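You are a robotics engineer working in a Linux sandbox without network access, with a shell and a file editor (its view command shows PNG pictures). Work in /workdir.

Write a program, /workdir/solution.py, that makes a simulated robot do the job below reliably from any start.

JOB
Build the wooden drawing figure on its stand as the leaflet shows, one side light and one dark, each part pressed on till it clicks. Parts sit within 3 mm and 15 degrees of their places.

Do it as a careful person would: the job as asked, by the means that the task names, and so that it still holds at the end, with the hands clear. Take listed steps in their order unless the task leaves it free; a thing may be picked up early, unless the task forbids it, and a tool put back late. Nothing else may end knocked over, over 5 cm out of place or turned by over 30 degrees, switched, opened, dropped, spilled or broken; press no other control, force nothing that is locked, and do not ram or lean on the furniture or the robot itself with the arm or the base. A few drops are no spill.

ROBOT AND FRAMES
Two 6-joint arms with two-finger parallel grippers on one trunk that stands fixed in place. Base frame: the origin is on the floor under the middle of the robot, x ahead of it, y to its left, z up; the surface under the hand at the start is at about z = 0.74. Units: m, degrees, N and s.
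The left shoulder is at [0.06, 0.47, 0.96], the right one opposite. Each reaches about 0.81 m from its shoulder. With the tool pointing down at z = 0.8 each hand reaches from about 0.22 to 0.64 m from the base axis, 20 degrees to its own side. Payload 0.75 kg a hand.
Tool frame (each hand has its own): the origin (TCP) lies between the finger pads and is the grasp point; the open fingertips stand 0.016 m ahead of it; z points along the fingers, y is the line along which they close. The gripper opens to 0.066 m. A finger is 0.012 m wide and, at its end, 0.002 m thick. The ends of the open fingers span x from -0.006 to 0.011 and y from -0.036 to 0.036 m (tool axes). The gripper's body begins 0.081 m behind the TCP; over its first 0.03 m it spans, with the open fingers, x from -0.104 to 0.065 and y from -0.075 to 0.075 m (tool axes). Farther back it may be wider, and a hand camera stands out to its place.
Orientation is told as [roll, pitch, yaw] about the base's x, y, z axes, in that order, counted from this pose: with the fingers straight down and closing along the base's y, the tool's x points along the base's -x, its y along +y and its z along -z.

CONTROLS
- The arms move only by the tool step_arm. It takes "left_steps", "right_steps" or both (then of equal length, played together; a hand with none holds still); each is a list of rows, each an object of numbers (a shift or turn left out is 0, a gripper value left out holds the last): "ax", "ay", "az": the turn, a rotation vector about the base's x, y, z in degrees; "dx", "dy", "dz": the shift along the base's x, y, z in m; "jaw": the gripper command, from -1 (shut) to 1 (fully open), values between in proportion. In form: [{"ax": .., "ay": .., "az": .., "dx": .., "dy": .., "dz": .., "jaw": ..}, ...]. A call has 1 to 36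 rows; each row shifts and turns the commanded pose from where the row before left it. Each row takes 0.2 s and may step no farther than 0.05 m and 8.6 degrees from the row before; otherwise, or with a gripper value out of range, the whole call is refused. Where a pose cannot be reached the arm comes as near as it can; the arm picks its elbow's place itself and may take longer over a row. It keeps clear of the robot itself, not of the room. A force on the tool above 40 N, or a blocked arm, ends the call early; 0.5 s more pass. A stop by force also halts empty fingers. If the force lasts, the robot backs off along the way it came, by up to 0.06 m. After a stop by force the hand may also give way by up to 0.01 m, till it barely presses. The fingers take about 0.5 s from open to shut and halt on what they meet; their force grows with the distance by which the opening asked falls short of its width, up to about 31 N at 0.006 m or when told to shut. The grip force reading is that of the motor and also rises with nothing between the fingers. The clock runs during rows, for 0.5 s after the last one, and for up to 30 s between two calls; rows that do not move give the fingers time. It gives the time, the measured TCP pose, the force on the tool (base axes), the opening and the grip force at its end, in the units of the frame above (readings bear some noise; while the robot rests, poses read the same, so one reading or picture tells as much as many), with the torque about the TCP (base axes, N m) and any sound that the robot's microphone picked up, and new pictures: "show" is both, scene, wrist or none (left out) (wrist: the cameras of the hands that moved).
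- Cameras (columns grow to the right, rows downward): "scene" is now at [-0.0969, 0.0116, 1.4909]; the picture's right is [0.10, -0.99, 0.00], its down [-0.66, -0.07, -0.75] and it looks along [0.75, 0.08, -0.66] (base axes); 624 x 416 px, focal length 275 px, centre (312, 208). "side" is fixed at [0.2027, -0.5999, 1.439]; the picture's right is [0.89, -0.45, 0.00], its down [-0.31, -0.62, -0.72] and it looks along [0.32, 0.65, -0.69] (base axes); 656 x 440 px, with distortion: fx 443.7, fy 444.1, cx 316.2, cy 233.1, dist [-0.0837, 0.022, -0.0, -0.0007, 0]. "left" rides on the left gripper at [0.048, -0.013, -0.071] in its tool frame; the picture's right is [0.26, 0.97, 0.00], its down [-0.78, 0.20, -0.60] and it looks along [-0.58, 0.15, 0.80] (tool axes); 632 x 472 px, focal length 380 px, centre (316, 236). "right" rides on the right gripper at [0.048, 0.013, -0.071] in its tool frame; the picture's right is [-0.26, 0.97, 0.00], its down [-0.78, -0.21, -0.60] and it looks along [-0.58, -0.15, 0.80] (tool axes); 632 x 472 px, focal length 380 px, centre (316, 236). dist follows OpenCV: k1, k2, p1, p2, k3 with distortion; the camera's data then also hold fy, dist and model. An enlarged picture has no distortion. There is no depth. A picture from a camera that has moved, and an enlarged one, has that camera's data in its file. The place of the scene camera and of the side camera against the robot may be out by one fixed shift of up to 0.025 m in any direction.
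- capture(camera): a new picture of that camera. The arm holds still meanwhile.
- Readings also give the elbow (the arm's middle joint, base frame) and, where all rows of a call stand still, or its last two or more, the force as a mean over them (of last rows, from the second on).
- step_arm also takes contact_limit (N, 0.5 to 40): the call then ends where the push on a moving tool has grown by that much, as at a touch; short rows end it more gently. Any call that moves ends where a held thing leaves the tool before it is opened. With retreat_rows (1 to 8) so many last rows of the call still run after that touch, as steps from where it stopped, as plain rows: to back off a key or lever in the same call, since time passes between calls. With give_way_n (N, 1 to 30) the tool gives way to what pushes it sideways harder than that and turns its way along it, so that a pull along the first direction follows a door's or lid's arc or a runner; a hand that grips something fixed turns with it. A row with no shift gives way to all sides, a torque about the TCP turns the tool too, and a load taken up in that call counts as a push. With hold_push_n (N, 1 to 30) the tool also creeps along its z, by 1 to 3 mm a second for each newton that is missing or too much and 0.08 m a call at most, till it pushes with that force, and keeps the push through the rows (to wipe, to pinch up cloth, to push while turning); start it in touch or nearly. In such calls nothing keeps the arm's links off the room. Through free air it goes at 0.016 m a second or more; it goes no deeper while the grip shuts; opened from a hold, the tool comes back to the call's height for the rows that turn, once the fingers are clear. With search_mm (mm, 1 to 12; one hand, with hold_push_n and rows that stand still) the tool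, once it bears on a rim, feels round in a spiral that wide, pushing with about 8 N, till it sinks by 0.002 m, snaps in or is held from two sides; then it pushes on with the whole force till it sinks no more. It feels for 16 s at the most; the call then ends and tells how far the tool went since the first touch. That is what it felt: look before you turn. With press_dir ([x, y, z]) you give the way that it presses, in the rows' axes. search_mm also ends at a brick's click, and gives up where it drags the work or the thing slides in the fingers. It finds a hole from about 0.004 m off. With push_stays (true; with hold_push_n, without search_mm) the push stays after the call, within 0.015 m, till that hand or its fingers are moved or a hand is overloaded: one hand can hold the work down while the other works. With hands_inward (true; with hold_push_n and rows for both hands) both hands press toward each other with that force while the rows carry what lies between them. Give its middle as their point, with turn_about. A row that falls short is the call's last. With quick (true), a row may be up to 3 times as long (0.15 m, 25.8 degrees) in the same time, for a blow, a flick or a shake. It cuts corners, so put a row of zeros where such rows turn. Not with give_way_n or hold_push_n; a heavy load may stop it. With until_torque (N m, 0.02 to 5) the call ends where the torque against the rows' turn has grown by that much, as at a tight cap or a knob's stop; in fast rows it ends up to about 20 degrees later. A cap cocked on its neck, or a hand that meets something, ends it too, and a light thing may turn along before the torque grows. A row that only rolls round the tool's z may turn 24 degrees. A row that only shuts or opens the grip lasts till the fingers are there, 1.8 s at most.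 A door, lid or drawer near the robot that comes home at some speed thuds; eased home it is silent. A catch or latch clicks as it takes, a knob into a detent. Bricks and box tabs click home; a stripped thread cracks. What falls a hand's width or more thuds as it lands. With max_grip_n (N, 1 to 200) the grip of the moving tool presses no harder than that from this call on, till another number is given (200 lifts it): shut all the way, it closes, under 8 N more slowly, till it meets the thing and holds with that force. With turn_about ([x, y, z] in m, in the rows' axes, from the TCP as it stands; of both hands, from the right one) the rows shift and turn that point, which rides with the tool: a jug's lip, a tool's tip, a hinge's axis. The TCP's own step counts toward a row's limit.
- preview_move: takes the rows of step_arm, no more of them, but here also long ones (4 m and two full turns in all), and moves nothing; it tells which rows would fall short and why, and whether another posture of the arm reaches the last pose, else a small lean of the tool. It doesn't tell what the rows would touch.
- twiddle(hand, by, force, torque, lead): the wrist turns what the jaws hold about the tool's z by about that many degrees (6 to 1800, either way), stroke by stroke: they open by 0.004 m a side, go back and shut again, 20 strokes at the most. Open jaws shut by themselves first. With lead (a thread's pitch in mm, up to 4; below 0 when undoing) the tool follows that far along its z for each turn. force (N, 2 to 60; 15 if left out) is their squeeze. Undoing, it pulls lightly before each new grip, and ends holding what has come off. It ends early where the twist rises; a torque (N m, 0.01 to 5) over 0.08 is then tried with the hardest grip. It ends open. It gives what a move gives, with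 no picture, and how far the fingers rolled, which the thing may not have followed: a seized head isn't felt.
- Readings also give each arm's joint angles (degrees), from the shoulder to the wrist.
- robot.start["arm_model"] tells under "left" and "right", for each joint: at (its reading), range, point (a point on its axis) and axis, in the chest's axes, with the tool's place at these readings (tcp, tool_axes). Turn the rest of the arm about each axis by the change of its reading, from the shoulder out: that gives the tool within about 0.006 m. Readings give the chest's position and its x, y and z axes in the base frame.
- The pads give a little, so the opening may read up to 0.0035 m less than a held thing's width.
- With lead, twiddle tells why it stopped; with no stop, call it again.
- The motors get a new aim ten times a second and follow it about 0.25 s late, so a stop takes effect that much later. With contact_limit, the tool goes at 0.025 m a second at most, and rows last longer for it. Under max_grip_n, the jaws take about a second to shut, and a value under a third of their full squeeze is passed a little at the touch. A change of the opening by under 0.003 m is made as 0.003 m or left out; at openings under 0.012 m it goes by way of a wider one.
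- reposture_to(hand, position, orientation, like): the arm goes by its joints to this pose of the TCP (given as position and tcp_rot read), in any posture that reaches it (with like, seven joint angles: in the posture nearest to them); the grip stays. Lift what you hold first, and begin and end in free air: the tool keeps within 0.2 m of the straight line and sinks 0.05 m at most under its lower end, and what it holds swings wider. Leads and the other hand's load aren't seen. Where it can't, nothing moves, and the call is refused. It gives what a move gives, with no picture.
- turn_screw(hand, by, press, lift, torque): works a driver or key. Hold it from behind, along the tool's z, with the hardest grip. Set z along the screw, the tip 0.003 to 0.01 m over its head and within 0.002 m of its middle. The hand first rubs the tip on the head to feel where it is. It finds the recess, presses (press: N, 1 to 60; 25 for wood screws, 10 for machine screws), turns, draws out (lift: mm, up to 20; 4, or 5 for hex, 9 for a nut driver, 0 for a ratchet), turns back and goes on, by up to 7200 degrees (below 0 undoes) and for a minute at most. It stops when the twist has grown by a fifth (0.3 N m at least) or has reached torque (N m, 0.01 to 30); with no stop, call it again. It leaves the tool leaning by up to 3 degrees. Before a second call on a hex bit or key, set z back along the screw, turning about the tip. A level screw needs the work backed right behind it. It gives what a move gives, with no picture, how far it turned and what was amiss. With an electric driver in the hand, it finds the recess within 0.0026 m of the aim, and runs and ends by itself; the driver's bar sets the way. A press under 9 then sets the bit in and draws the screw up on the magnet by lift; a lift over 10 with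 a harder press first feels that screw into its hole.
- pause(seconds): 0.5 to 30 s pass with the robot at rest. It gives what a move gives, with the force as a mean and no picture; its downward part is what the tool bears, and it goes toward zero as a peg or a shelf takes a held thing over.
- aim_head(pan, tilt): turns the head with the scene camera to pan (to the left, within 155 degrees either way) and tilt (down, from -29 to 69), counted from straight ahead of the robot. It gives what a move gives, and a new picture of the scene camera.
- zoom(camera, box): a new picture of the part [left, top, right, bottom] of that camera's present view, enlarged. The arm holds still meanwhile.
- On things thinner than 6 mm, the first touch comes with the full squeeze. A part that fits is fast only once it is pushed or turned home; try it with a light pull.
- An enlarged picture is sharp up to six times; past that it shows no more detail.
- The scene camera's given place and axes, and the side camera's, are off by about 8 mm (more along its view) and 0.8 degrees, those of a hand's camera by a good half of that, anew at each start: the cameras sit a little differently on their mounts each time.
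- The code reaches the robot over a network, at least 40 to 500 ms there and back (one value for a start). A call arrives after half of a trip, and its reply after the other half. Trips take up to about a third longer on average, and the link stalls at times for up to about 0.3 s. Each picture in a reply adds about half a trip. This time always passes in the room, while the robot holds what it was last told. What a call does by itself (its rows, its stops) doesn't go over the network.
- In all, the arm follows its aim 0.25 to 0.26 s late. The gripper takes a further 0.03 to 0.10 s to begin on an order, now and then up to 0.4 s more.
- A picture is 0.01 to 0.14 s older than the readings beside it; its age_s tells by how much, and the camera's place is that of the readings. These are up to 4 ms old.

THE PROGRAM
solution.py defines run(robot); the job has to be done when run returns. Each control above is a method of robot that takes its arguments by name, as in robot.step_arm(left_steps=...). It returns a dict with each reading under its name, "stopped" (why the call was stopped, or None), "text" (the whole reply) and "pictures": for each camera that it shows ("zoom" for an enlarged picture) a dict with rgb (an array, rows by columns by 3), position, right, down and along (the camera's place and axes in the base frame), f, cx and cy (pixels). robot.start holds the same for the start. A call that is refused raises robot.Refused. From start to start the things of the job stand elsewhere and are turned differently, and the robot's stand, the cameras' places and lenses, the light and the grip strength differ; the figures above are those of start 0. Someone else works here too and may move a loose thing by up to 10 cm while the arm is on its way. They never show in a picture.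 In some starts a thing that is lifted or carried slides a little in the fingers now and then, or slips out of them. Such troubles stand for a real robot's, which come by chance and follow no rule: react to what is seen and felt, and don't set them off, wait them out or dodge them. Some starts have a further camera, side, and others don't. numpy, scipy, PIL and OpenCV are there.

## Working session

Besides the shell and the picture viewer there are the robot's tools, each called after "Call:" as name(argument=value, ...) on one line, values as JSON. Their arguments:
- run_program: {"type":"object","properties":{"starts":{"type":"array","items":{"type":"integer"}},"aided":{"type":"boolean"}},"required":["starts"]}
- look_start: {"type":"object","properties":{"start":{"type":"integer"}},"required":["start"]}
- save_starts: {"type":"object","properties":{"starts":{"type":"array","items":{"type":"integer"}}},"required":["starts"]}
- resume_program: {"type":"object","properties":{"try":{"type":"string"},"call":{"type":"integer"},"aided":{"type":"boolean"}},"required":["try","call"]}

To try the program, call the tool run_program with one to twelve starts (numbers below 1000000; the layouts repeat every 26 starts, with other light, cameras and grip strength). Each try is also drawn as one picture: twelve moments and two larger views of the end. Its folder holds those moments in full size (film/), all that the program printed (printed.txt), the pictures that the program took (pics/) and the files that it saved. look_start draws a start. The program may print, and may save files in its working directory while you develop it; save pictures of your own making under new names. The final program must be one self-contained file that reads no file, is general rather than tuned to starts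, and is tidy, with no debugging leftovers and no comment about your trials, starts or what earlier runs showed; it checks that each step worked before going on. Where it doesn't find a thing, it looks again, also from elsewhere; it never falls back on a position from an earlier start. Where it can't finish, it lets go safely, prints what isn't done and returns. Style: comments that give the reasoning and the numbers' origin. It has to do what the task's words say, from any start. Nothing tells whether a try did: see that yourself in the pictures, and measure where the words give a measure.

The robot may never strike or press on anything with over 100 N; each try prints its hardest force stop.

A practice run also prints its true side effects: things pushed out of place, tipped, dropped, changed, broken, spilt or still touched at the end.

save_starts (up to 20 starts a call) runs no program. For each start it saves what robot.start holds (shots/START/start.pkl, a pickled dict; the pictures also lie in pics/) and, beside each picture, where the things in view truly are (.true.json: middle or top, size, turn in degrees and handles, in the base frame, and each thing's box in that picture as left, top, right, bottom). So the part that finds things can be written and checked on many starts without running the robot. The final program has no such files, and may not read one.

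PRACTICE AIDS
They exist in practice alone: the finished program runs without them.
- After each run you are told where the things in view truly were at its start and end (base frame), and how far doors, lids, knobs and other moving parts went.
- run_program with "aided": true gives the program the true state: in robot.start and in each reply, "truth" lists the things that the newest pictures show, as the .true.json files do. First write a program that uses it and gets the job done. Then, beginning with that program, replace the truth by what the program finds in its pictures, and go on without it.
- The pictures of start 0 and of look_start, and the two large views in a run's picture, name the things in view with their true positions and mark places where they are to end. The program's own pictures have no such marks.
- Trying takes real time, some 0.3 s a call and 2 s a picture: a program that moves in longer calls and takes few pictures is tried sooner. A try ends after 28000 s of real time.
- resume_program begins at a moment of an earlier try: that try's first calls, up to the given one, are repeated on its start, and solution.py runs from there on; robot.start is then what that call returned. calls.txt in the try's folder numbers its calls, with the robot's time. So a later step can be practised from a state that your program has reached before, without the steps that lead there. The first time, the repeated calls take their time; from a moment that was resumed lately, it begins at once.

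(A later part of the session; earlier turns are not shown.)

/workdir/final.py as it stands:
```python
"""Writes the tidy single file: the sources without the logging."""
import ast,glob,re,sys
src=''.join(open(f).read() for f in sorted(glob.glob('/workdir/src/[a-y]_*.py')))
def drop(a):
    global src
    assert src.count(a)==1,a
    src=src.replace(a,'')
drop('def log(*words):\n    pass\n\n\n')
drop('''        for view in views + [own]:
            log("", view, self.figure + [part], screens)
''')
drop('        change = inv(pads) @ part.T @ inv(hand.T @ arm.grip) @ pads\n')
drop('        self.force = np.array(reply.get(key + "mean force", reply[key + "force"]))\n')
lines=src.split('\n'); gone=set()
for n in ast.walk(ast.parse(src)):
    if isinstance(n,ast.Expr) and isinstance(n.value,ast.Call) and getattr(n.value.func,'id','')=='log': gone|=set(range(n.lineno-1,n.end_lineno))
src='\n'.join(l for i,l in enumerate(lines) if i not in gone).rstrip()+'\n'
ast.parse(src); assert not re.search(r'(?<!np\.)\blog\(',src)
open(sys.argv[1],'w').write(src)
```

```bash
cd /workdir && cat src/h_job.py src/i_work.py | head -420
```

```text
# ---------------------------------------------------------------------------
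# What to carry where
# ---------------------------------------------------------------------------

# The stand's turn: toes toward the robot, the light side at the left arm.
FACING = rz(-np.pi / 2)


class Foreman(Cell):
    """Chooses the next carry."""

    chosen_site = None

    @property
    def site(self):
        """The stand's pose under the figure."""
        return self.things["stand"].T if self.built else self.chosen_site

    def choose_site(self):
        """Where the stand is to be: on a flat floor, between the arms, with few parts to clear away."""
        stand = self.things["stand"]
        spots = np.array([(x, y, 0) for x in np.arange(0.36, 0.53, 0.01) for y in np.arange(-0.1, 0.11, 0.01)] + [stand.T[:3, 3]])
        spots[:, 2] = self.board.floor(spots)
        pins = KDTree(apply(self.board.T, [(u * MM, v * MM, 0) for u, v in BOARD_PINS])).query(spots)[0]
        inside = self.board.inside(spots)
        costs = ((spots[:, 0] - 0.43) / 0.04) ** 2 + (spots[:, 1] / 0.04) ** 2
        for thing in self.loose:
            costs += CARRY * self.blocks(thing, spots)
        fair = np.where((pins > 0.065) & ((inside > 0.05) | (inside < -0.068)), costs, np.inf)[:-1]
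        askew = gap(stand.T, FACING)[1]
        if askew < 15 * DEG and stand.T[2, 2] > np.cos(3 * DEG) and not -0.056 < inside[-1] < 0.04 and costs[-1] < fair.min() + CARRY:
            return stand.T
        return shift(*spots[fair.argmin()]) @ FACING

    def distance(self, thing, spots):
        return KDTree(apply(thing.T, skin(thing.name, 8 * MM))[:, :2]).query(spots[..., :2])[0]

    def blocks(self, thing, spots):
        """Whether a part lies where the stand's base would be, with 8 mm to spare."""
        return (self.distance(thing, spots) < 0.063) & (thing.name != "stand")

    def planner(self, name, ahead=False, rough=False):
        """The planner for a part. Ahead: with the figure as it will be at that part's turn."""
        thing, coming = self.things[name], self.to_do[:self.to_do.index(name)]
        now = later = self.obstacles(thing)
        if coming:
            things = [other for other in now.things if other.name not in coming]
            later = Obstacles(self.board, things + [Thing(n, self.site @ seat_of(n)) for n in coming], self.clutter)
        return Planner(self.arms, thing, (self.site @ seat_of(name))[None], later if ahead else now, self.spent, later, rough)

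    def detour(self, name, keep_off=(), rough=False):
        """The best step that puts a thing down somewhere better. The oftener it was moved, the wider the search."""
        plan, kind = self.planner(name, rough=rough), kind_of(name)
        yaws = [rz(yaw * DEG) for yaw in range(0, 360, 30)]
        if name == "stand":
            # Each carry is to leave less of a turn for the next.
            options = [(self.site @ yaw, gap(yaw, np.eye(4))[1] / (20 * DEG)) for yaw in yaws]
        else:
            spots = plan.obstacles.free_spots(plan.thing, [self.site[:3, 3], *keep_off], 3 + 2 * min(self.moved[name], 2))
            # Slim parts would topple if they were stood up. A part that leans may be set down leaning, and left to tip back.
            ways = [(way, 0) for way in RESTS[name][:-1]] + [(RESTS[name][-1], 2 * (kind == "chest"))] * (kind in ("foot", "hips", "chest"))
            if np.linalg.norm(lean(plan.thing)) > 12 * DEG:
                ways.append((grounded(name, pose(plan.starts[0, :3, :3])), 5))
            options = [(shift(*spot) @ yaw @ way, cost + more) for spot, cost in spots for way, more in ways for yaw in yaws]
        step = plan.by_way_of(*map(np.array, zip(*options)), 2 + self.moved[name]) if options else None
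        if (step is None or step.cost > 22) and not rough and name != "stand":
            return self.detour(name, keep_off, rough=True)
        return step

    def next_step(self, name):
        """The next carry toward getting a thing to its place: which thing, and how."""
        if name == "stand":
            for thing in self.loose:
                if self.blocks(thing, self.site[:3, 3]) and (step := self.or_shove(thing.name, self.detour(thing.name))):
                    return thing.name, step
        step = self.planner(name).direct()
        if step and step.cost < CARRY + 2:
            return name, step
        options = [(step.cost, name, step)] if step else []
        if step := self.detour(name):
            options.append((step.cost + CARRY * max(1, self.moved[name]), name, step))
        if min([option[0] for option in options], default=np.inf) > 25:
            options += self.clearings(name)
        _, other, step = min(options, key=lambda option: option[0], default=(np.inf, name, None))
        if step := self.or_shove(other, step):
            return other, step
        self.forget(name)
        raise Setback(f"no hand can take the {name}")

    def or_shove(self, name, step):
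        """A carry as it is; but if there is none, or a poor one after a vain try, the shove that helps most, if any does."""
        if name == "stand" or step and (step.cost < 35 or not self.spent[name]):
            return step
        thing, tried = self.things[name], self.spent.pop(name, [])

        def trouble(T):
            thing.T, before = T, thing.T
            carry, far = self.detour(name), min(np.linalg.norm(thing.centre - arm.shoulder) for arm in self.arms)
            thing.T = before
            return min(carry.cost if carry else np.inf, 2 * HOPELESS) + 100 * far

        now, options = trouble(thing.T), shoves(self.arms, thing, self.obstacles(), self.obstacles(thing))
        gains = [now - trouble(shove.outcome) - shove.cost for shove in options]
        log("shoves", now, [(s.arm.name, round(s.cost), (s.way / MM).round().tolist(), round(rotvec(s.outcome @ inv(thing.T))[2] / DEG), round(g)) for s, g in zip(options, gains)])
        self.spent[name] = tried
        return options[np.argmax(gains)] if max(gains, default=0) > 0 else step

    def clearings(self, name):
        """Carries that take another part out of this one's way, with the cost of the whole."""
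        thing, options = self.things[name], []
        goal = apply(self.site @ seat_of(name), thing.middle)
        near = {other.name: min(np.linalg.norm(other.centre - at) for at in (thing.centre, goal))
                for other in self.loose if other is not thing}
        for other in sorted((other for other in near if near[other] < 0.16), key=near.get)[:5]:
            kept = self.things.pop(other)
            step = self.planner(name).direct()
            rest = step.cost if step else CARRY + step.cost if (step := self.detour(name)) else np.inf
            self.things[other] = kept
            if rest < 25 and (step := self.detour(other, [thing.centre])):
                options.append((rest + CARRY * (1 + self.moved[other]) + min(step.cost, 10), other, step))
                break
        return options

    def hemmed_in(self):
        """A loose part that the growing figure would put out of the hands' reach, and a carry that takes it away."""
        for thing in self.loose:
            behind = thing.centre[0] > self.site[0, 3] + 0.1 and abs(thing.centre[1]) < 0.2
            if (behind or self.distance(thing, self.site[:3, 3]) < 0.17) and thing.name not in (*+self.moved, *self.in_reach, "stand"):
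                step = self.planner(thing.name, ahead=True).direct()
                if step and step.cost < 2 * CARRY:
                    self.in_reach.add(thing.name)
                elif step := self.or_shove(thing.name, self.detour(thing.name)):
                    return thing.name, step
        return None, None
# ---------------------------------------------------------------------------
# Handling the parts
# ---------------------------------------------------------------------------

class Worker(Foreman):
    """Takes parts, puts them down and presses them on."""

    def inspect(self, arm, thing, reach):
        """Looks at a thing from a hand, and seeks it nearby if it doesn't lie as was thought. Tells whether it does."""
        view, hand, _ = self.look(arm, reach)
        if thing.score < 0.6:
            self.take_stock(TopView([view], [hand]))
        if self.things.get(thing.name) is thing and thing.score < 0.45:
            self.forget(thing.name)
        return self.things.get(thing.name) is thing

    def take(self, name, step):
        """Takes a part as planned. Gives False, with the hand empty, if it doesn't lie as was thought."""
        arm, thing = step.arm, self.things[name]
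        thing.T, opening = step.start, opening_for(step.width, twist_on(thing, *step.twist))

        def goal():
            return self.obstacles(thing).backed_off(twisted(thing.T @ step.grip, twist_on(thing, *step.twist)), opening)[0]

        def close_in():
            for up, back in ((0, 0.03), (6 * MM, 6 * MM)):
                arm.reach(hover(goal(), up, back))
                self.look(arm, 0)
                if thing.score < 0.35:
                    return False
            for _ in range(3):
                arm.reach(hover(goal(), -0.5 * MM), pace=0.25)
                miss = (arm.where() - goal())[:3, 3]
                if np.linalg.norm(miss) < 2.5 * MM and miss[2] < 0.8 * MM:
                    break
            log("miss", miss / MM, rotvec(inv(goal()) @ arm.where()) / DEG, "tips", self.obstacles().tips(arm.where(), arm.opening) / MM, "lean", lean(thing) / DEG)
            # Farther off than the arm scatters, a finger has landed on something. Heights are least sure.
            return np.linalg.norm(miss[:2]) < 3.5 * MM and abs(miss[2]) < 6.5 * MM

        def squeeze(force, under, over):
            """Tells whether the fingers halt within these bounds of the part's width. A rough grip may turn the part."""
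            arm.shut(force)
            log("closed", force, arm.opening / MM, step.width / MM)
            # The chest's flanks slip by 2 mm before they hold.
            least = 0 if step.rough else step.width - under - 2 * MM * (not step.firm and name == "chest")
            if max(least, EMPTY) < arm.opening < step.width + over:
                return True
            arm.jaws(max(opening, min(arm.opening + 9 * MM, STROKE)))
            return False

        planned = goal()
        self.spent[name].append((arm.name, planned))
        self.park(self.other(arm))
        arm.jaws(opening)
        self.go(arm, lookout(planned))
        if not self.inspect(arm, thing, 0.025) or np.any(np.greater(gap(planned, goal()), (0.012, 12 * DEG))):
            return False
        # Squeezed hard, a part that isn't held squarely shoots off; so the grip is tried gently first,
        # and doubtful grips are only as firm as the part's weight asks for. The pads give by up to 3.5 mm.
        heavy = name in ("hips", "chest")
        force = 200 if step.firm else (14 if heavy else 8) if step.rough else 16 if step.final else 12
        if not (close_in() and squeeze(5, 2.6 * MM, np.inf) and squeeze(force, 4 * MM, 4.5 * MM)):
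            arm.reach(hover(arm.where(), 3 * MM, 0.02), lookout(planned))
            self.inspect(arm, thing, 0.01)
            return False
        # The pads centre the part and square it by about half; along their faces it stays as it lay.
        slip = inv(arm.where() @ PINCH) @ thing.T @ step.grip @ PINCH
        arm.grip = PINCH @ shift(*slip[:3, 3] * (1, 0, 1)) @ turn(rotvec(slip) * (0.5, 1, 0.5)) @ inv(step.grip @ PINCH)
        arm.load, arm.source = self.things.pop(name), arm.where()
        # The stand weighs 0.6 kg; the parts are too light to matter.
        arm.weight = 5.9 if name == "stand" else 0.0
        arm.reach(hover(arm.source, 0.02), hover(arm.source, 0.05))
        self.look_in_hand(arm)
        return True

    def look_in_hand(self, arm, known=False):
        """Finds how the load sits between the fingers. Gives the hand's view, the hand and the load.

        One view tells some turns poorly, so a pose that is known is kept while it fits.
        """
        view, hand = self.hand_view(arm)
        if arm.opening < EMPTY:
            raise Setback(f"the {arm.load.name} has left the fingers")
        pads, tried = hand.T @ PINCH, []
        swung = [] if known else itertools.product([1], (32, -32, 50, -50), [0])
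        for doubt, pitch, slide in [(0.1, 0, 0)] * known + [*itertools.product([1], (0, 15, -15), (0, 7, -7)), *swung]:
            part = Thing(arm.load.name, pads @ shift(slide * MM) @ ry(pitch * DEG) @ inv(pads) @ hand.T @ arm.grip)
            slack = Slack([part], pads, doubt * np.array([3, 1.5, 3]), doubt * np.array([5, 10, 4]))
            fit([view], [part], [slack], (5, 4, 3, 2, 1, 1) if doubt == 1 else (1.5, 1), [hand, *self.figure])
            tried.append(part)
            if part.score > (0.55 if doubt == 1 else 0.42):
                break
        part = max(tried, key=lambda part: part.score + 0.15 * (part is tried[0]))
        change = inv(pads) @ part.T @ inv(hand.T @ arm.grip) @ pads
        if part.score > 0.42:
            arm.grip = inv(hand.T) @ part.T
        part.T = hand.T @ arm.grip
        log("held", view, [part], [hand], change[:3, 3] / MM, rotvec(change) / DEG, arm.opening / MM, len(tried))
        return view, hand, part

    def let_go(self, arm, T):
        """Opens the hand a little, leaving its load at T."""
        thing, arm.load, arm.weight = arm.load, None, 0.0
        thing.T, self.things[thing.name] = T, thing
        # The arm stops pushing as the fingers open, but its command stays; that is taken back in one row.
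        arm.jaws(min(arm.opening + 9 * MM, STROKE))
        arm.drive([arm.q + arm.lag(arm.q, 0)], 1.2)
        return thing

    def withdraw(self, arm):
        arm.reach(arm.where() @ shift(0, 0, -0.025), lookout(arm.where()))

    def put(self, arm, place, planned):
        """Puts a hand's load down at a place. If it has turned in the fingers, the planned tool pose is kept to as needed."""
        obstacles, middle = self.obstacles(arm), apply(place, arm.load.middle)
        for share in (1, 0.7, 0.4, 0):
            T = blend(planned, place @ inv(arm.grip), share)
            T = shift(*middle - apply(T @ arm.grip, arm.load.middle)) @ T
            points = apply(T @ arm.grip, arm.load.points)
            T = hover(T, -min((points[:, 2] - self.board.floor(points)).min(), obstacles.tips(T, arm.opening)))
            if np.isfinite(strain(arm, np.array([T, lookout(T)])).sum() + obstacles.reaching(arm, T, arm.opening + 9 * MM)):
                break
        self.travel(arm, hover(T, 0.04))
        self.look(arm, 0.02)
        arm.reach(hover(T, 0.012))
        self.look(arm, 0)
        # If the arm has stayed well short already, the load has met something.
        if (arm.where() - T)[2, 3] < 0.012 + 9 * MM:
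            arm.nudge(ORIGIN, T[:3, 3], -1.5 * MM, (1.5, 0))
        log("put down", share, (arm.where() - T)[:3, 3] / MM, arm.force)
        if arm.weight:
            arm.weight = 0.0
            arm.nudge(ORIGIN, T[:3, 3], -1.5 * MM, (9, 0))
        thing = self.let_go(arm, arm.where() @ arm.grip)
        thing.T = turn(lean(thing), thing.centre) @ thing.T
        self.board.bear(thing, thing.centre + UP)
        self.withdraw(arm)
        self.inspect(arm, thing, 0.01)

    def shove(self, thing, plan):
        """Shoves a part with shut fingers, and looks where it has got to."""
        arm, was = plan.arm, thing.centre
        log("STEP shove", thing.name, arm.name, plan.cost, plan.way / MM)
        self.spent[thing.name].clear()
        self.park(self.other(arm))
        arm.shut()
        self.go(arm, lookout(plan.start))
        if not self.inspect(arm, thing, 0.025) or np.linalg.norm(thing.centre - was) > 0.012:
            return
        arm.reach(hover(shift(*thing.centre - was) @ plan.start, 0.012))
        self.look(arm, 0)
        since = shift(*(thing.centre - was) * (1, 1, 0))
        start = since @ plan.start
        arm.reach(start, pace=0.25)
        # Aimed 4 mm down, the tips stay on the floor, and drop off the board's rim behind the part.
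        arm.reach(*(shift(*share * plan.way - 4 * MM * UP * min(2 * share, 1)) @ start for share in (0.25, 0.5, 0.75, 1)), pace=0.25)
        log("shoved", (arm.where() - start)[:3, 3] / MM, arm.force)
        arm.reach(hover(arm.where(), 0.01, 0.01), lookout(start))
        thing.T = since @ plan.outcome
        self.inspect(arm, thing, 0.025)

    def seat(self, name):
        """A part's place on the pins that bear it, turned as the stand is."""
        places = [(self.things[below].T @ inv(seat_of(below)) @ seat_of(name))[:3, 3] for below in bearers_of(name)]
        return pose(self.site[:3, :3], np.mean(places, axis=0))

    def post_watcher(self, arm, point):
        """Brings a hand to where it sees a joint from the front and its own side, nearly level. Tells whether it can."""
        options = list(itertools.product((0.24, 0.30), (25, 40, 55), (12, 22, 34)))
        ways = [far * np.array([-np.sin(a * DEG) * np.cos(e * DEG), arm.side * np.cos(a * DEG) * np.cos(e * DEG), np.sin(e * DEG)])
                for far, a, e in options]
        costs = [((a - 35) / 20) ** 2 + ((e - 12) / 15) ** 2 + 5 * far for far, a, e in options]
        T = self.obstacles(arm).vantage(arm, point, ways, costs)
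        if T is None:
            return False
        return bool(self.look_from(arm, T, 0.04)[2])

    def hand_zoom(self, arm, point, width):
        """An enlarged picture of what lies around a point in a hand's view, and that hand."""
        view = arm.lens
        view.T = arm.where() @ arm.camera
        pixel, depth = view.project(point)
        size = view.size * min(width * view.f / depth / view.size[0], 1)
        corner = np.clip(pixel - size / 2, 0, view.size - size)
        return self.hand_view(arm, self.link("zoom", camera=arm.name, box=np.r_[corner, corner + size].tolist())["pictures"]["zoom"])

    def sight(self, arm, watcher, reach=0.0):
        """Measures the held part against its seat, from all sides that can see the joint.

        Gives the part's pose in the seat's frame. With a reach, the hand may be off by that much.
        """
        own, hand, part = self.look_in_hand(arm, known=True)
        before = {thing: thing.T for thing in self.figure}
        body = Thing("body", hand.T, HAND_BODY)
        rig, seat = [own, hand, body, part], self.seat(part.name)[:3, 3]
        point = (seat + part.centre) / 2 if reach else seat + 0.012 * UP
        eyes = [(self.scene_zoom(point),)] + ([self.hand_zoom(watcher, point, 0.16 + 4 * reach)] if watcher else [])
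        views, screens = [eye[0] for eye in eyes], [hand, body, *eyes[-1][1:]]
        slacks = [Slack(eye, shift(*point), *sigmas) for eye, sigmas in zip(eyes, ((2, 0.3), (4, 1.5)))]
        if reach:
            for view, slack in zip(views, slacks):
                fit_or_search([view], self.figure, [slack, self.figure_slack(0.5, 1)], (3, 2, 1.5), [*screens, part], self.figure, 0.012)
        bearers = [self.things[below] for below in bearers_of(part.name)]
        slacks = [Slack(rig, shift(*part.T[:3, 3]), 5, 2.5), Slack([part], hand.T @ PINCH, (1.5, 0.7, 1.5), (2, 4, 2)),
                  self.figure_slack(2, 1.5), *slacks]
        if bearers[0].name != "stand":
            slacks.append(Slack(bearers, bearers[0].T, 0.3, (0.1, 0.1, 0.1 if kind_of(bearers[0].name) in ROUND else 1)))
        fit_or_search([*views, own], [*self.figure, part], slacks, (4, 3, 2, 1.5, 1, 0.7) if reach else (2.5, 1.5, 1, 0.7),
                      screens, [*bearers, part], max(reach, 0.006))
        for view in views + [own]:
            log("", view, self.figure + [part], screens)
        if min(part.score, mean_score(self.figure)) < (0.38 if reach else 0.45):
            for thing, T in before.items():
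                thing.T = T
            if reach:
                raise Setback(f"the {part.name} and its seat don't show where they should")
            return self.sight(arm, watcher, 0.012)
        # Seen from aside, a hand's width changes most with its turn.
        if kind_of(part.name) == "hand":
            tell_roll(views[1:] or [*views, own], part, [*screens, *self.figure])
        arm.seen_at(hand.T)
        arm.grip = inv(hand.T) @ part.T
        if watcher:
            watcher.seen_at(views[1].T @ inv(watcher.camera))
        miss = inv(self.seat(part.name)) @ part.T
        miss = miss @ max(symmetries(part.name), key=lambda way: np.trace(miss @ way))
        log("sight", miss[:3, 3] / MM, rotvec(miss) / DEG, "off", arm.off / MM, rotvec(arm.askew) / DEG, "site", self.site[:3, 3] / MM, rotvec(self.site) / DEG)
        return miss

    def seated(self, arm, height=0.0):
        """The tool's pose that holds its load squarely, that high over its seat, with the least turn."""
        name = arm.load.name
        poses = self.seat(name) @ shift(0, 0, height) @ symmetries(name) @ inv(arm.grip)
        return max(poses, key=lambda T: np.trace(T[:3, :3] @ arm.where()[:3, :3].T))

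    def line_up(self, arm, watcher, top):
        """Brings a load to 5 mm over the pin's top, so that the shoulder alone can lower it on.

        Every correction scatters anew, so each round asks for less. The pin's rounded end makes up for the rest.
        """
        name = arm.load.name
        # A degree of yaw moves the hips' holes by 0.3 mm and the shoulders' pins by 0.65.
        limits = np.array([2, 2, 1.2 if name in ("hips", "chest") else 90 if kind_of(name) in ROUND else 4]) * DEG
        for lenience in (1, 1.25, 1.6, 2, 2.5):
            askew = (np.abs(rotvec(self.sight(arm, watcher))) > lenience * limits).any()
            if self.on_pin(arm):
                return
            at, mouth = arm.grip[:3, 3], self.seat(name)[:3, 3] + (top - 0.5 * MM) * UP
            before = apply(arm.where(), at)
            if askew:
                arm.reach(self.seated(arm, top + 7 * MM), pace=0.25)
            elif arm.nudge(at, mouth, 5 * MM, (0.65, 3)):
                return
            settled = arm.settle(at, mouth, 5 * MM, (0.45, 2.5))
            moved = np.linalg.norm((apply(arm.where(), at) - before)[:2])
            log("settled", settled, askew, moved / MM)
            # Over a small correction the readings can be trusted without another look.
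            if settled and not askew and moved < 1.2 * MM * lenience:
                return

    def insert(self, arm, watcher):
        """Lowers a load onto its pin."""
        name, owed = arm.load.name, self.unlatched()
        # The rod meets the hips 2 mm before the pins do.
        top = (PIN + 2 * (name == "hips")) * MM
        for _ in range(4):
            arm.reach(self.seated(arm, top + 0.01), pace=0.25)
            arm.settle(arm.grip[:3, 3], self.seat(name)[:3, 3] + top * UP, 6 * MM, (1, 3))
            self.line_up(arm, watcher, top)
            seat = self.seat(name)[:3, 3]
            # A part that has slipped onto its pin meanwhile may have snapped, and would lift the figure.
            if not self.on_pin(arm):
                arm.nudge(arm.grip[:3, 3], seat + (top - 0.5 * MM) * UP, -3 * MM, (9, 0))
            log("dip", (inv(self.seat(name)) @ arm.where() @ arm.grip)[:3, 3] / MM, arm.force)
            arm.nudge(arm.grip[:3, 3], seat, 0, (0.8, 0))
            log("down", (inv(self.seat(name)) @ arm.where() @ arm.grip)[:3, 3] / MM, arm.force)
            # On the pin's rounded end the part may stick by friction; a light push frees it.
            if self.off_seat(arm)[2] > 3.5 * MM:
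                self.push(arm, [3])
            if self.unlatched() < owed:
                return
            miss = self.sight(arm, watcher)
            # Tilted, it may jam part way down, or not snap. On the hole's rim it stays higher, and aside.
            if -3 * MM < miss[2, 3] < 6.2 * MM and angle(miss[:3, 2], UP) > (2 if miss[2, 3] > 3.5 * MM else 4) * DEG:
                arm.reach(self.seated(arm), pace=0.25)
            square = kind_of(name) in ROUND or abs(rotvec(miss)[2]) < (3.5 if name == "chest" else 7) * DEG
```

```bash
cd /workdir && sed -n 285,543p src/i_work.py; grep -n -i "shove\|STEP" runs/047_start93/log.txt | cut -c1-400
```

```text
                arm.reach(self.seated(arm), pace=0.25)
            square = kind_of(name) in ROUND or abs(rotvec(miss)[2]) < (3.5 if name == "chest" else 7) * DEG
            if square and -3 * MM < miss[2, 3] < 7 * MM and np.linalg.norm(miss[:2, 3]) < (3 if miss[2, 3] < 6.2 * MM else 1) * MM:
                return
            arm.reach(hover(arm.where(), 0.016 - miss[2, 3]), pace=0.25)
        raise Setback(f"the {name} doesn't find its pin")

    def mount(self, arm, grip):
        """Brings a hand's load onto its pin and presses it home. Grip is the hold that was planned."""
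        name = arm.load.name
        arm.tries[name] += 1
        # Close looks shift the parts a little to suit the cameras. Truly each sits right on its pin.
        for part in self.figure[1:]:
            part.T = shift(*(self.seat(part.name) - part.T)[:2, 3]) @ part.T
        self.follow_figure()
        T = self.seat(name) @ symmetries(name) @ inv(arm.grip)
        index = best_seat(arm, T, seat_costs(arm, name, T, 0, 30), arm.opening, self.obstacles(), 7 * MM)[1]
        if index is None:
            raise Setback(f"the {name} sits too far askew in the fingers")
        self.travel(arm, entry(T[index]))
        self.look(arm, 0.03)
        watcher = self.other(arm)
        if not self.post_watcher(watcher, self.seat(name)[:3, 3] + 0.015 * UP):
            watcher = None
        self.sight(arm, watcher, 0.024)
        if stretch(arm, arm.reading(self.seated(arm))) == 1:
            raise Setback(f"the {arm.name} arm doesn't reach the {name}'s seat")
        arm.reach(self.seated(arm, 0.028))
        self.link.snaps = min(self.link.snaps, len(self.built) - 1)
        owed = self.unlatched()
        for again in range(4):
            try:
                if again:
                    self.take_anew(arm, watcher, grip)
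                else:
                    self.insert(arm, watcher)
                    arm.shut()
                height = self.press(arm, watcher)
                self.release(arm)
                arm.reach(arm.where() @ shift(0, 0, -0.025))
            except Setback as setback:
                self.back_off(arm)
                if name not in self.built:
                    raise
                print(f"Setback at the {name}: {setback}.")
                log("SETBACK", setback)
                self.look(arm, 0.015)
                continue
            if self.unlatched() <= 0 or height < 0.6 * MM and self.unlatched() <= owed or again > 1:
                break
            # A snap may come unheard between two calls. Till it is home, a part stands a millimetre high.
            if height < 0.6 * MM and again:
                self.unheard.append(name)
                self.link.snaps += 1
                break
        arm.reach(lookout(arm.where(), 0.05))
        log("BUILT", name, self.unlatched(), rotvec(inv(self.site) @ self.things[name].T) / DEG)

    def take_anew(self, arm, watcher, grip):
        """Takes hold of the figure's last part where it sits. A fresh grip leaves it straight on its pin."""
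        part = self.figure[-1]
        T = max(part.T @ symmetries(part.name) @ grip, key=lambda T: np.trace(T @ inv(arm.where())))
        arm.reach(hover(T, 1.5 * MM, 0.02))
        arm.reach(hover(T, 1.5 * MM), pace=0.25)
        arm.shut(5)
        arm.shut()
        arm.load = self.things.pop(self.built.pop())
        arm.grip = max(inv(arm.where()) @ hover(part.T, 1 * MM) @ symmetries(part.name), key=lambda T: np.trace(T @ grip))
        self.sight(arm, watcher, 0.008)

    def on_pin(self, arm):
        """Whether a hand's load is so far down its pin that it may have snapped home."""
        if not self.built or arm.load.name != self.to_do[0]:
            return False
        miss = self.off_seat(arm)
        return self.unlatched() < 0 or -3 * MM < miss[2] < 4.5 * MM and np.linalg.norm(miss[:2]) < 6 * MM

    def off_seat(self, arm):
        return (arm.where() @ arm.grip - self.seat(arm.load.name))[:3, 3]

    def release(self, arm):
        """Lets go of a part on its pin. It sets itself straight there, but keeps its yaw."""
        name = arm.load.name
        yaw = rotvec(max(inv(self.seat(name)) @ arm.where() @ arm.grip @ symmetries(name), key=np.trace))[2]
        T = self.seat(name) @ rz(0 if kind_of(name) in ROUND else yaw)
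        self.built.append(name)
        self.let_go(arm, T)
        # Across the hips' width the fingers have 2 mm of room, and would drag the figure along. Higher up they have more.
        if name == "hips" and arm.opening > STROKE - 3 * MM:
            arm.reach(hover(arm.where(), 0.02), pace=0.25)

    def unlatched(self):
        """How many of the figure's joints aren't home, going by the sounds."""
        return len(self.built) - 1 - self.link.snaps

    def push(self, arm, forces):
        """Pushes a load straight down with one force after the other, till no joint is left to snap."""
        down, at = np.array([0, 1, 0, 0, 0, 0]), arm.grip[:3, 3]
        q = arm.q.copy()
        q[1] -= self.off_seat(arm)[2] / arm.slopes(q, at)[2, 1]
        for force in forces:
            # Beside its pin or still on top of it, a part would only be pushed out of the fingers.
            if self.unlatched() < 0 or not -3 * MM < self.off_seat(arm)[2] < (5.5 * MM if force > 6 else np.inf):
                break
            arm.drive([q + arm.lag(q, down) + force * arm.thrust(q, at)])
            log("push", force, (inv(self.seat(arm.load.name)) @ arm.where() @ arm.grip)[:3, 3] / MM, arm.force, arm.opening / MM)
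            # A part that has borne 6 N on its pin can't sink below its seat; it is the fingers that have slid down.
            if force >= 6 and self.off_seat(arm)[2] < -3 * MM:
                arm.grip = inv(arm.where()) @ hover(arm.where() @ arm.grip, -self.off_seat(arm)[2])
                break

    def press(self, arm, watcher):
        """Pushes a load down till it snaps; that takes 5 to 8 N. Ends with a light push, and gives the height that is left.

        A hand's ball may roll between the fingers meanwhile. It is then turned back, and pushed again if that has loosened it.
        """
        rolls = kind_of(arm.load.name) == "hand"
        for again in range(3):
            if again:
                arm.reach(self.seated(arm), pace=0.25)
            self.push(arm, (3, 6, 9, 12, 15))
            arm.drive([arm.q + arm.lag(arm.q, 0) + 3 * arm.thrust(arm.q, arm.grip[:3, 3])])
            log("eased", (inv(self.seat(arm.load.name)) @ arm.where() @ arm.grip)[:3, 3] / MM, arm.force)
            miss = self.sight(arm, watcher) if rolls or self.unlatched() >= 0 else np.eye(4)
            if not self.on_pin(arm):
                raise Setback(f"the {arm.load.name} doesn't go down its pin")
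            if not rolls or abs(rotvec(miss)[2]) < 9 * DEG:
                break
        return miss[2, 3] * (self.unlatched() >= 0)

    def advance(self):
        """Does the next carry."""
        if self.built == ["stand"] and np.any(np.greater(gap(self.site, self.chosen_site), (0.03, 20 * DEG))):
            self.built.clear()
        self.lost &= set(self.missing)
        if self.lost != set(self.missing):
            self.survey()
        name = self.to_do[0]
        if name == "chest" and name in self.things and self.things[name].contrast < 0.8:
            self.look_down(self.things[name].centre)
        if name not in self.things:
            self.seek([name])
        if name not in self.things and self.built:
            self.seek_on_base(name)
        if name not in self.things:
            self.decoys.clear()
            raise Setback(f"the {name} is not to be seen")
        if name == "stand":
            self.chosen_site = self.choose_site()
            if self.chosen_site is self.things[name].T:
                self.built.append(name)
                return
        # The stand's rod is in the way of far parts, and the figure is from the shins on.
        other, step = self.hemmed_in() if name in ("stand", "light foot", "light shin") else (None, None)
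        if other is None:
            other, step = self.next_step(name)
        if isinstance(step, Shove):
            self.shove(self.things[other], step)
            return
        log("STEP", other, step.arm.name, step.cost, step.final, step.rough, step.twist, step.firm, (step.goal @ step.grip)[:3, 2] * 10, (step.goal @ step.grip)[:3, 0] * 10)
        if not self.take(other, step):
            # After three vain tries it may not be what it was taken for.
            if len(self.spent[other]) % 3 == 0 and other in self.things:
                self.forget(other)
        elif step.final and other != "stand":
            self.mount(step.arm, step.grip)
        else:
            self.put(step.arm, step.goal, step.goal @ step.grip)
            self.spent[other].clear()
            self.moved[other] += 1
            if other == "stand":
                self.survey()

    def put_aside(self, arm):
        """Puts a load down on a free spot, the way up that it was taken."""
        obstacles, taken, lay = self.obstacles(arm), arm.source, arm.source @ arm.grip
        spots = [(self.site[:3, 3], 0)] if arm.weight else obstacles.free_spots(arm.load, [self.site[:3, 3]])
        middle = apply(lay, arm.load.middle)
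        options = [(shift(*(spot - middle) * (1, 1, 0)) @ turn((0, 0, yaw * DEG), middle), cost)
                   for spot, cost in spots for yaw in range(-90, 91, 15)] + [(np.eye(4), 20)]
        changes, costs = map(np.array, zip(*options))
        T = changes @ taken
        index = cheapest(costs + strain(arm, T) + strain(arm, lookout(T)),
                         lambda index: obstacles.reaching(arm, hover(T[index], 0.005), arm.opening + 9 * MM))[1]
        change = changes[index or -1]
        self.put(arm, change @ lay, change @ taken)

    def back_off(self, arm):
        """Gets a hand into free air after a setback."""
        arm.step([{}])
        if arm.load and arm.opening < EMPTY:
            arm.load, arm.weight = None, 0.0
        near = self.obstacles().finger_room(arm.where(), arm.opening) < 0.04 or arm.where()[2, 3] < FLOOR + 0.05
        if arm.load and self.on_pin(arm):
            # Pulling at a part that has snapped home would lift the whole figure.
            self.release(arm)
        elif near and arm.load:
            arm.reach(hover(arm.where(), 0.014), pace=0.25)
        elif near:
            arm.jaws(min(arm.opening + 9 * MM, STROKE))
        if near:
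            arm.reach(hover(arm.where(), 0.002, 0.02), hover(arm.where(), 0.015, 0.05))
        if arm.adrift:
            arm.anchor(arm.q + arm.lag(arm.q, 0))

    def rest(self):
        """Gets both hands empty and home."""
        for arm in self.arms:
            self.back_off(arm)
        for arm in self.arms:
            if arm.load:
                self.put_aside(arm)
        for arm in self.arms:
            self.park(arm)

    def build(self):
        """Works through the leaflet, and gives up on a part only after many tries."""
        tries, upset = collections.Counter(), False
        while self.to_do and tries[self.to_do[0]] < 45:
            name = self.to_do[0]
            tries[name] += 1
            try:
                if upset:
                    self.rest()
                    self.survey()
                    upset = False
                else:
                    self.advance()
                if not self.to_do:
                    self.rest()
                    self.check_figure()
            except Setback as setback:
                print(f"Setback at the {name}: {setback}.")
                log("SETBACK", setback)
                tries[name] += 2
                upset = True


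def run(robot):
    worker = Worker(robot)
    try:
        worker.begin()
        worker.build()
    except Setback as setback:
        print(f"Can't begin: {setback}.")
    for _ in range(3):
        try:
            worker.rest()
            break
        except Setback as setback:
            print(f"Setback while clearing the hands: {setback}.")
    if worker.to_do:
        print("Not done:", ", ".join(worker.to_do))
    elif worker.unlatched() > 0:
        print(f"All parts are on their pins, but {worker.unlatched()} of them weren't heard to click.")
    elif worker.unheard:
        print("The figure is built. Pressed home and seen to be so, though no click was heard:", ", ".join(worker.unheard))
    else:
        print("The figure is built; every part was heard to click.")
1:c68 191s 40p shoves 130.46 [('left', 6, [25.0, 0.0, -0.0], -45, 30), ('left', 6, [25.0, 0.0, -0.0], 45, -15), ('left', 8, [35.0, 20.0, -0.0], 0, -41), ('left', 11, [40.0, 0.0, -0.0], 0, -45), ('right', 12, [35.0, -20.0, -0.0], 0, -15), ('right', 13, [20.0, -35.0, 0.0], 0, 4), ('right', 21, [20.0, 35.0, -0.0], 0, -53)]
2:c68 191s 40p STEP shove dark hand left 6.06 [25.0 0.0 -0.0]
5:c75 231s 41p shoved [23.6 -1.0 -4.2] [-14.7 15.2 6.0]
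8:c77 245s 47p STEP dark hand right 61.07 False True [0.0 0.0] False [8.0 -0.3 -6.0] [-6.0 -0.7 -8.0]
```

View /workdir/runs/047_start93/film.png

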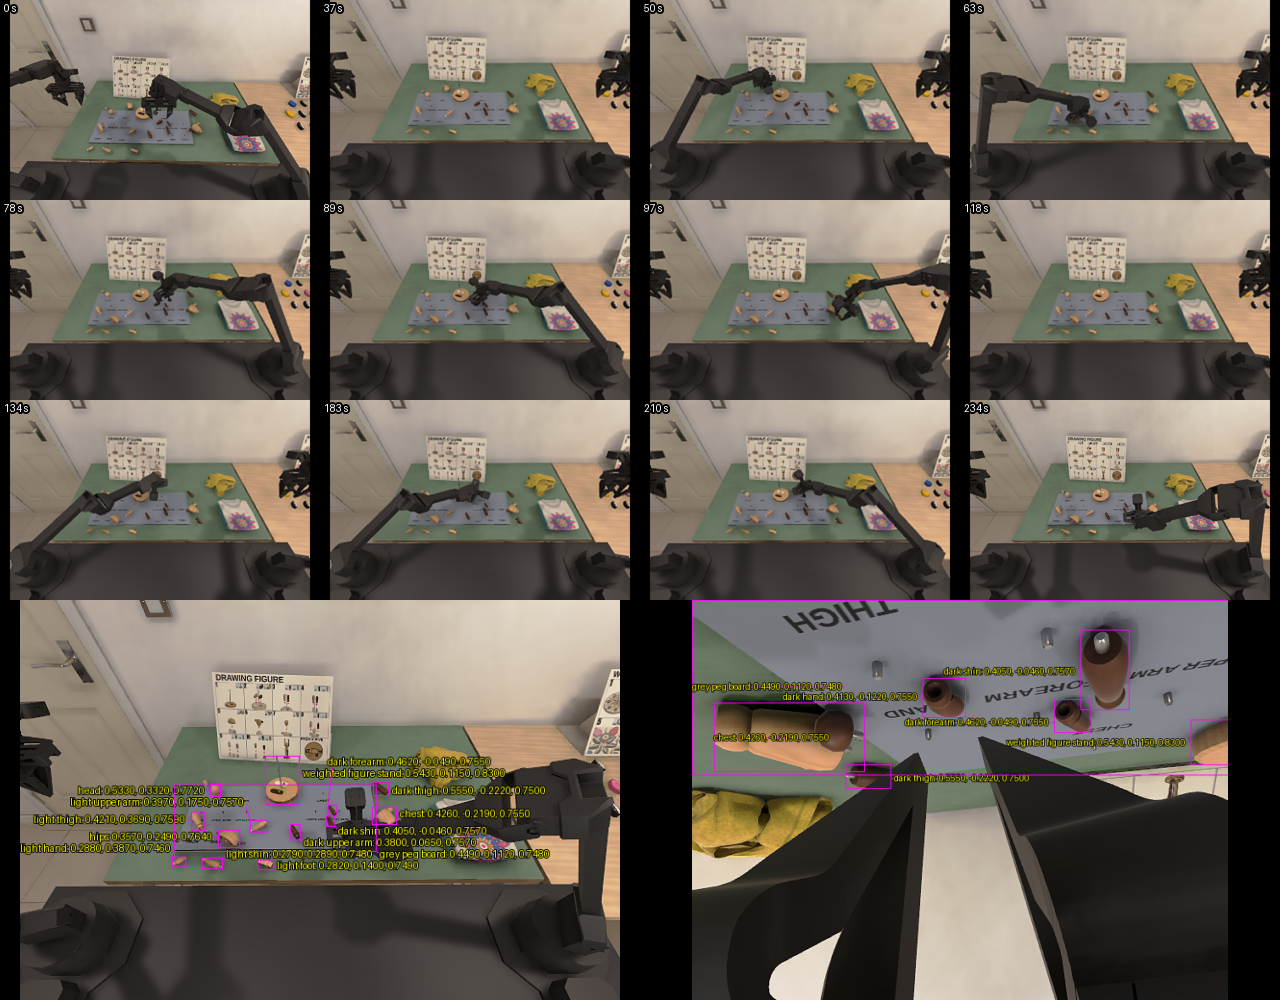

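```bash
cd /workdir && cp -r src src_ctx15 && head -c 1500 runs/047_start93/calls.txt; echo; cat e10.py; cat src/z_debug.py; python3 final.py /tmp/tidy.py && python3 lint.py /tmp/tidy.py; wc /tmp/tidy.py; awk 'length>140{print FILENAME": "FNR": "length}' /tmp/tidy.py; nproc; free -g
```

```text
1 1.4 s reposture_to
2 3.8 s reposture_to
3 4.9 s aim_head
4 5.1 s zoom
5 5.2 s zoom
6 5.3 s zoom
7 5.4 s zoom
8 5.5 s zoom
9 5.7 s zoom
10 5.8 s zoom
11 36.8 s step_arm
12 42.6 s step_arm
13 42.7 s capture
14 44.6 s step_arm
15 44.6 s capture
16 46.0 s step_arm
17 46.1 s capture
18 47.4 s step_arm
19 49.6 s step_arm
20 50.6 s step_arm
21 52.4 s step_arm
22 52.5 s capture
23 57.3 s step_arm
24 57.4 s capture
25 58.9 s step_arm
26 59.0 s capture
27 60.3 s step_arm
28 62.3 s step_arm
29 63.1 s step_arm
30 65.2 s step_arm
31 65.3 s capture
32 72.2 s step_arm
33 73.1 s step_arm
34 78.0 s step_arm
35 78.0 s capture
36 80.1 s step_arm
37 80.2 s capture
38 82.2 s step_arm
39 82.3 s capture
40 83.7 s step_arm
41 84.7 s step_arm
42 85.7 s step_arm
43 87.7 s step_arm
44 89.2 s step_arm
45 91.2 s step_arm
46 91.3 s capture
47 96.8 s step_arm
48 96.9 s capture
49 98.7 s step_arm
50 98.7 s capture
51 100.0 s step_arm
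52 101.9 s step_arm
53 102.7 s step_arm
54 104.9 s step_arm
55 105.0 s capture
56 118.1 s step_arm
57 119.1 s step_arm
58 127.3 s step_arm
59 127.3 s capture
60 130.2 s step_arm
61 130.2 s capture
62 132.1 s step_arm
63 132.2 s capture
64 134.3 s step_arm
65 136.1 s step_arm
66 137.6 s step_arm
67 141.2 s step_arm
68 141.3 s capture
69 172.5 s step_arm
70 176.1 s step_arm
71 176.2 s capture
72 178.8 s step_arm
73 178.8 s capture
74 180.2 s step_arm
75 183.2 s step_arm
76 186.5 s step_arm
77 186.6 s capture
78 198.8 s step_arm
79 199.8 s step_arm
80 204.8 s step_arm
81 204.9 s
RESUME = None
STOP = None
_advance, _run = Worker.advance, run
class _Quit(Exception): pass
def _adv(c):
    dump(c)
    if STOP and STOP(c): raise _Quit
    _advance(c)
Worker.advance = _adv
_log = log; _SET = [0]
def log(*w):
    _log(*w)
    if w and isinstance(w[0], str) and w[0] == 'SETBACK':
        _SET[0] += 1; print('  at call', _CALLS[0])
        if _SET[0] > 6: raise _Quit
def run(robot):
    import traceback
    spy = Spy(robot)
    try:
        if RESUME:
            c = restore('/workdir/runs/%s/state%04d.pkl' % RESUME, spy); _CALLS[0] = RESUME[1]
            [a.__dict__.setdefault('tries', collections.Counter()) for a in c.arms]; c.build(); print(c.to_do, c.unlatched())
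        else: _run(spy)
    except _Quit: pass
    except Exception: print(traceback.format_exc()[-700:])
    print(_CALLS[0], 'calls', int(time.time() - _T0), 's')
import pickle, time, sys, re
np.set_printoptions(precision=2, suppress=True, linewidth=200)
_N = [0]; _T0 = time.time(); _CALLS = [0]; _TRUTH = {}; _LOG = open('log.txt', 'w'); _RAW = open('raw.txt', 'w')
def _draw(v, things, screens=()):
    im = np.clip(v.rgb[:, :, ::-1], 0, 255).astype(np.uint8).copy()
    o = Outline(v, things, screens)
    if len(o.places):
        d, s = o.find(.0008)
        for p, a, b, sc in zip(o.pixels, d, s, o.scale):
            cv2.circle(im, tuple(np.round(p * 8).astype(int)), 7, (255, 255, 0) if b > .3 and abs(a) < max(.0005, 1 / sc) else (255, 0, 255), -1, cv2.LINE_AA, 3)
    return im
def _short(n): return ''.join(w[:2] for w in n.split()) if 'fore' not in n else n[:2] + 'fa'
def log(*words):
    out = []; words = list(words)
    while words:
        w = words.pop(0)
        if isinstance(w, View):
            things, screens = words.pop(0), words.pop(0); _N[0] += 1
            im = _draw(w, things, screens); cv2.putText(im, '%d' % _N[0], (5, 30), 0, 1, (0, 255, 255), 2)
            cv2.imwrite('d%03d.jpg' % _N[0], im)
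            pickle.dump((_CALLS[0], w.T, [(t.name, t.T) for t in things], [(t.name, t.T) for t in screens]), open('d%03d.pkl' % _N[0], 'wb'))
            out.append('d%03d' % _N[0] + ' ' + ' '.join('%s:%.2f' % (_short(t.name), t.score) for t in things if t.seen > 10))
        elif isinstance(w, (float, np.floating)): out.append('%.2f' % w)
        elif isinstance(w, np.ndarray): out.append('[' + ' '.join('%.1f' % x for x in w.ravel()) + ']')
        else: out.append(str(w))
    print('c%d %ds %dp' % (_CALLS[0], time.time() - _T0, time.process_time()), *out, file=_LOG, flush=True)
class Spy:
    def __init__(s, robot): s._r = robot; s.start = robot.start; s.Refused = robot.Refused
    def __getattr__(s, n):
        def f(**k):
            r = getattr(s._r, n)(**k); _CALLS[0] += 1
            for t in r.get('truth', []): _TRUTH[t['name']] = t
            print('#%d' % _CALLS[0], n, {a: ('%d rows' % len(b), np.round(np.sum([[w.get(x, 0) for x in ('dx', 'dy', 'dz')] for w in b], 0), 4).tolist(), b[-1].get('jaw')) if a.endswith('steps') else b for a, b in k.items()}, '\n' + r['text'], file=_RAW, flush=True)
            extra = [l for l in r['text'].split('\n') if not re.match(r'((left|right) joints allow a turn about the tool.s z of|time_s|(left|right)_(position|tcp_rot|force|mean force|moment|mean moment|finger_gap|grasp_force|joint angles|elbow)|chest (position|axes)|head pan, tilt):', l)]
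            if n in ('step_arm', 'reposture_to') and (r['stopped'] or extra): log('reply', n, r['stopped'], extra)
            return r
        return f
import ctypes, glob, os
cv2.setNumThreads(1)
for _f in glob.glob(os.path.dirname(np.__file__) + '/../*.libs/*openblas*'):
    for _n in ('scipy_openblas_set_num_threads64_', 'scipy_openblas_set_num_threads'):
        try: getattr(ctypes.CDLL(_f), _n)(1)
        except Exception: pass
class _P(pickle.Pickler):
    def persistent_id(s, o):
        if isinstance(o, type) and globals().get(o.__name__) is o: return ('cls', o.__name__)
        if isinstance(o, Spy): return ('robot', 0)
        if isinstance(o, list) and o and isinstance(o[0], Piece):
            for n, p in SHAPES.items():
                if p is o: return ('shape', n)
def dump(c):
    with open('state%04d.pkl' % _CALLS[0], 'wb') as f: _P(f).dump(c)
def restore(path, robot):
    class U(pickle.Unpickler):
        def persistent_load(s, p): return globals()[p[1]] if p[0] == 'cls' else SHAPES[p[1]] if p[0] == 'shape' else robot
    return U(open(path, 'rb')).load()
unused bearers_of other
unused fingers side
unused fit sign
unused guesses k
unused second_guess at
unused flanks inner
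unused flanks x
unused flanks y
unused flanks along
unused take_stock held
unused or_shove now
unused clearings goal
unused put_aside middle
never used run
unused global run
  2785  19345 147415 /tmp/tidy.py
/tmp/tidy.py: 1127: 143
2
               total        used        free      shared  buff/cache   available
Mem:               3           0           3           0           0           3
Swap:              0           0           0
```

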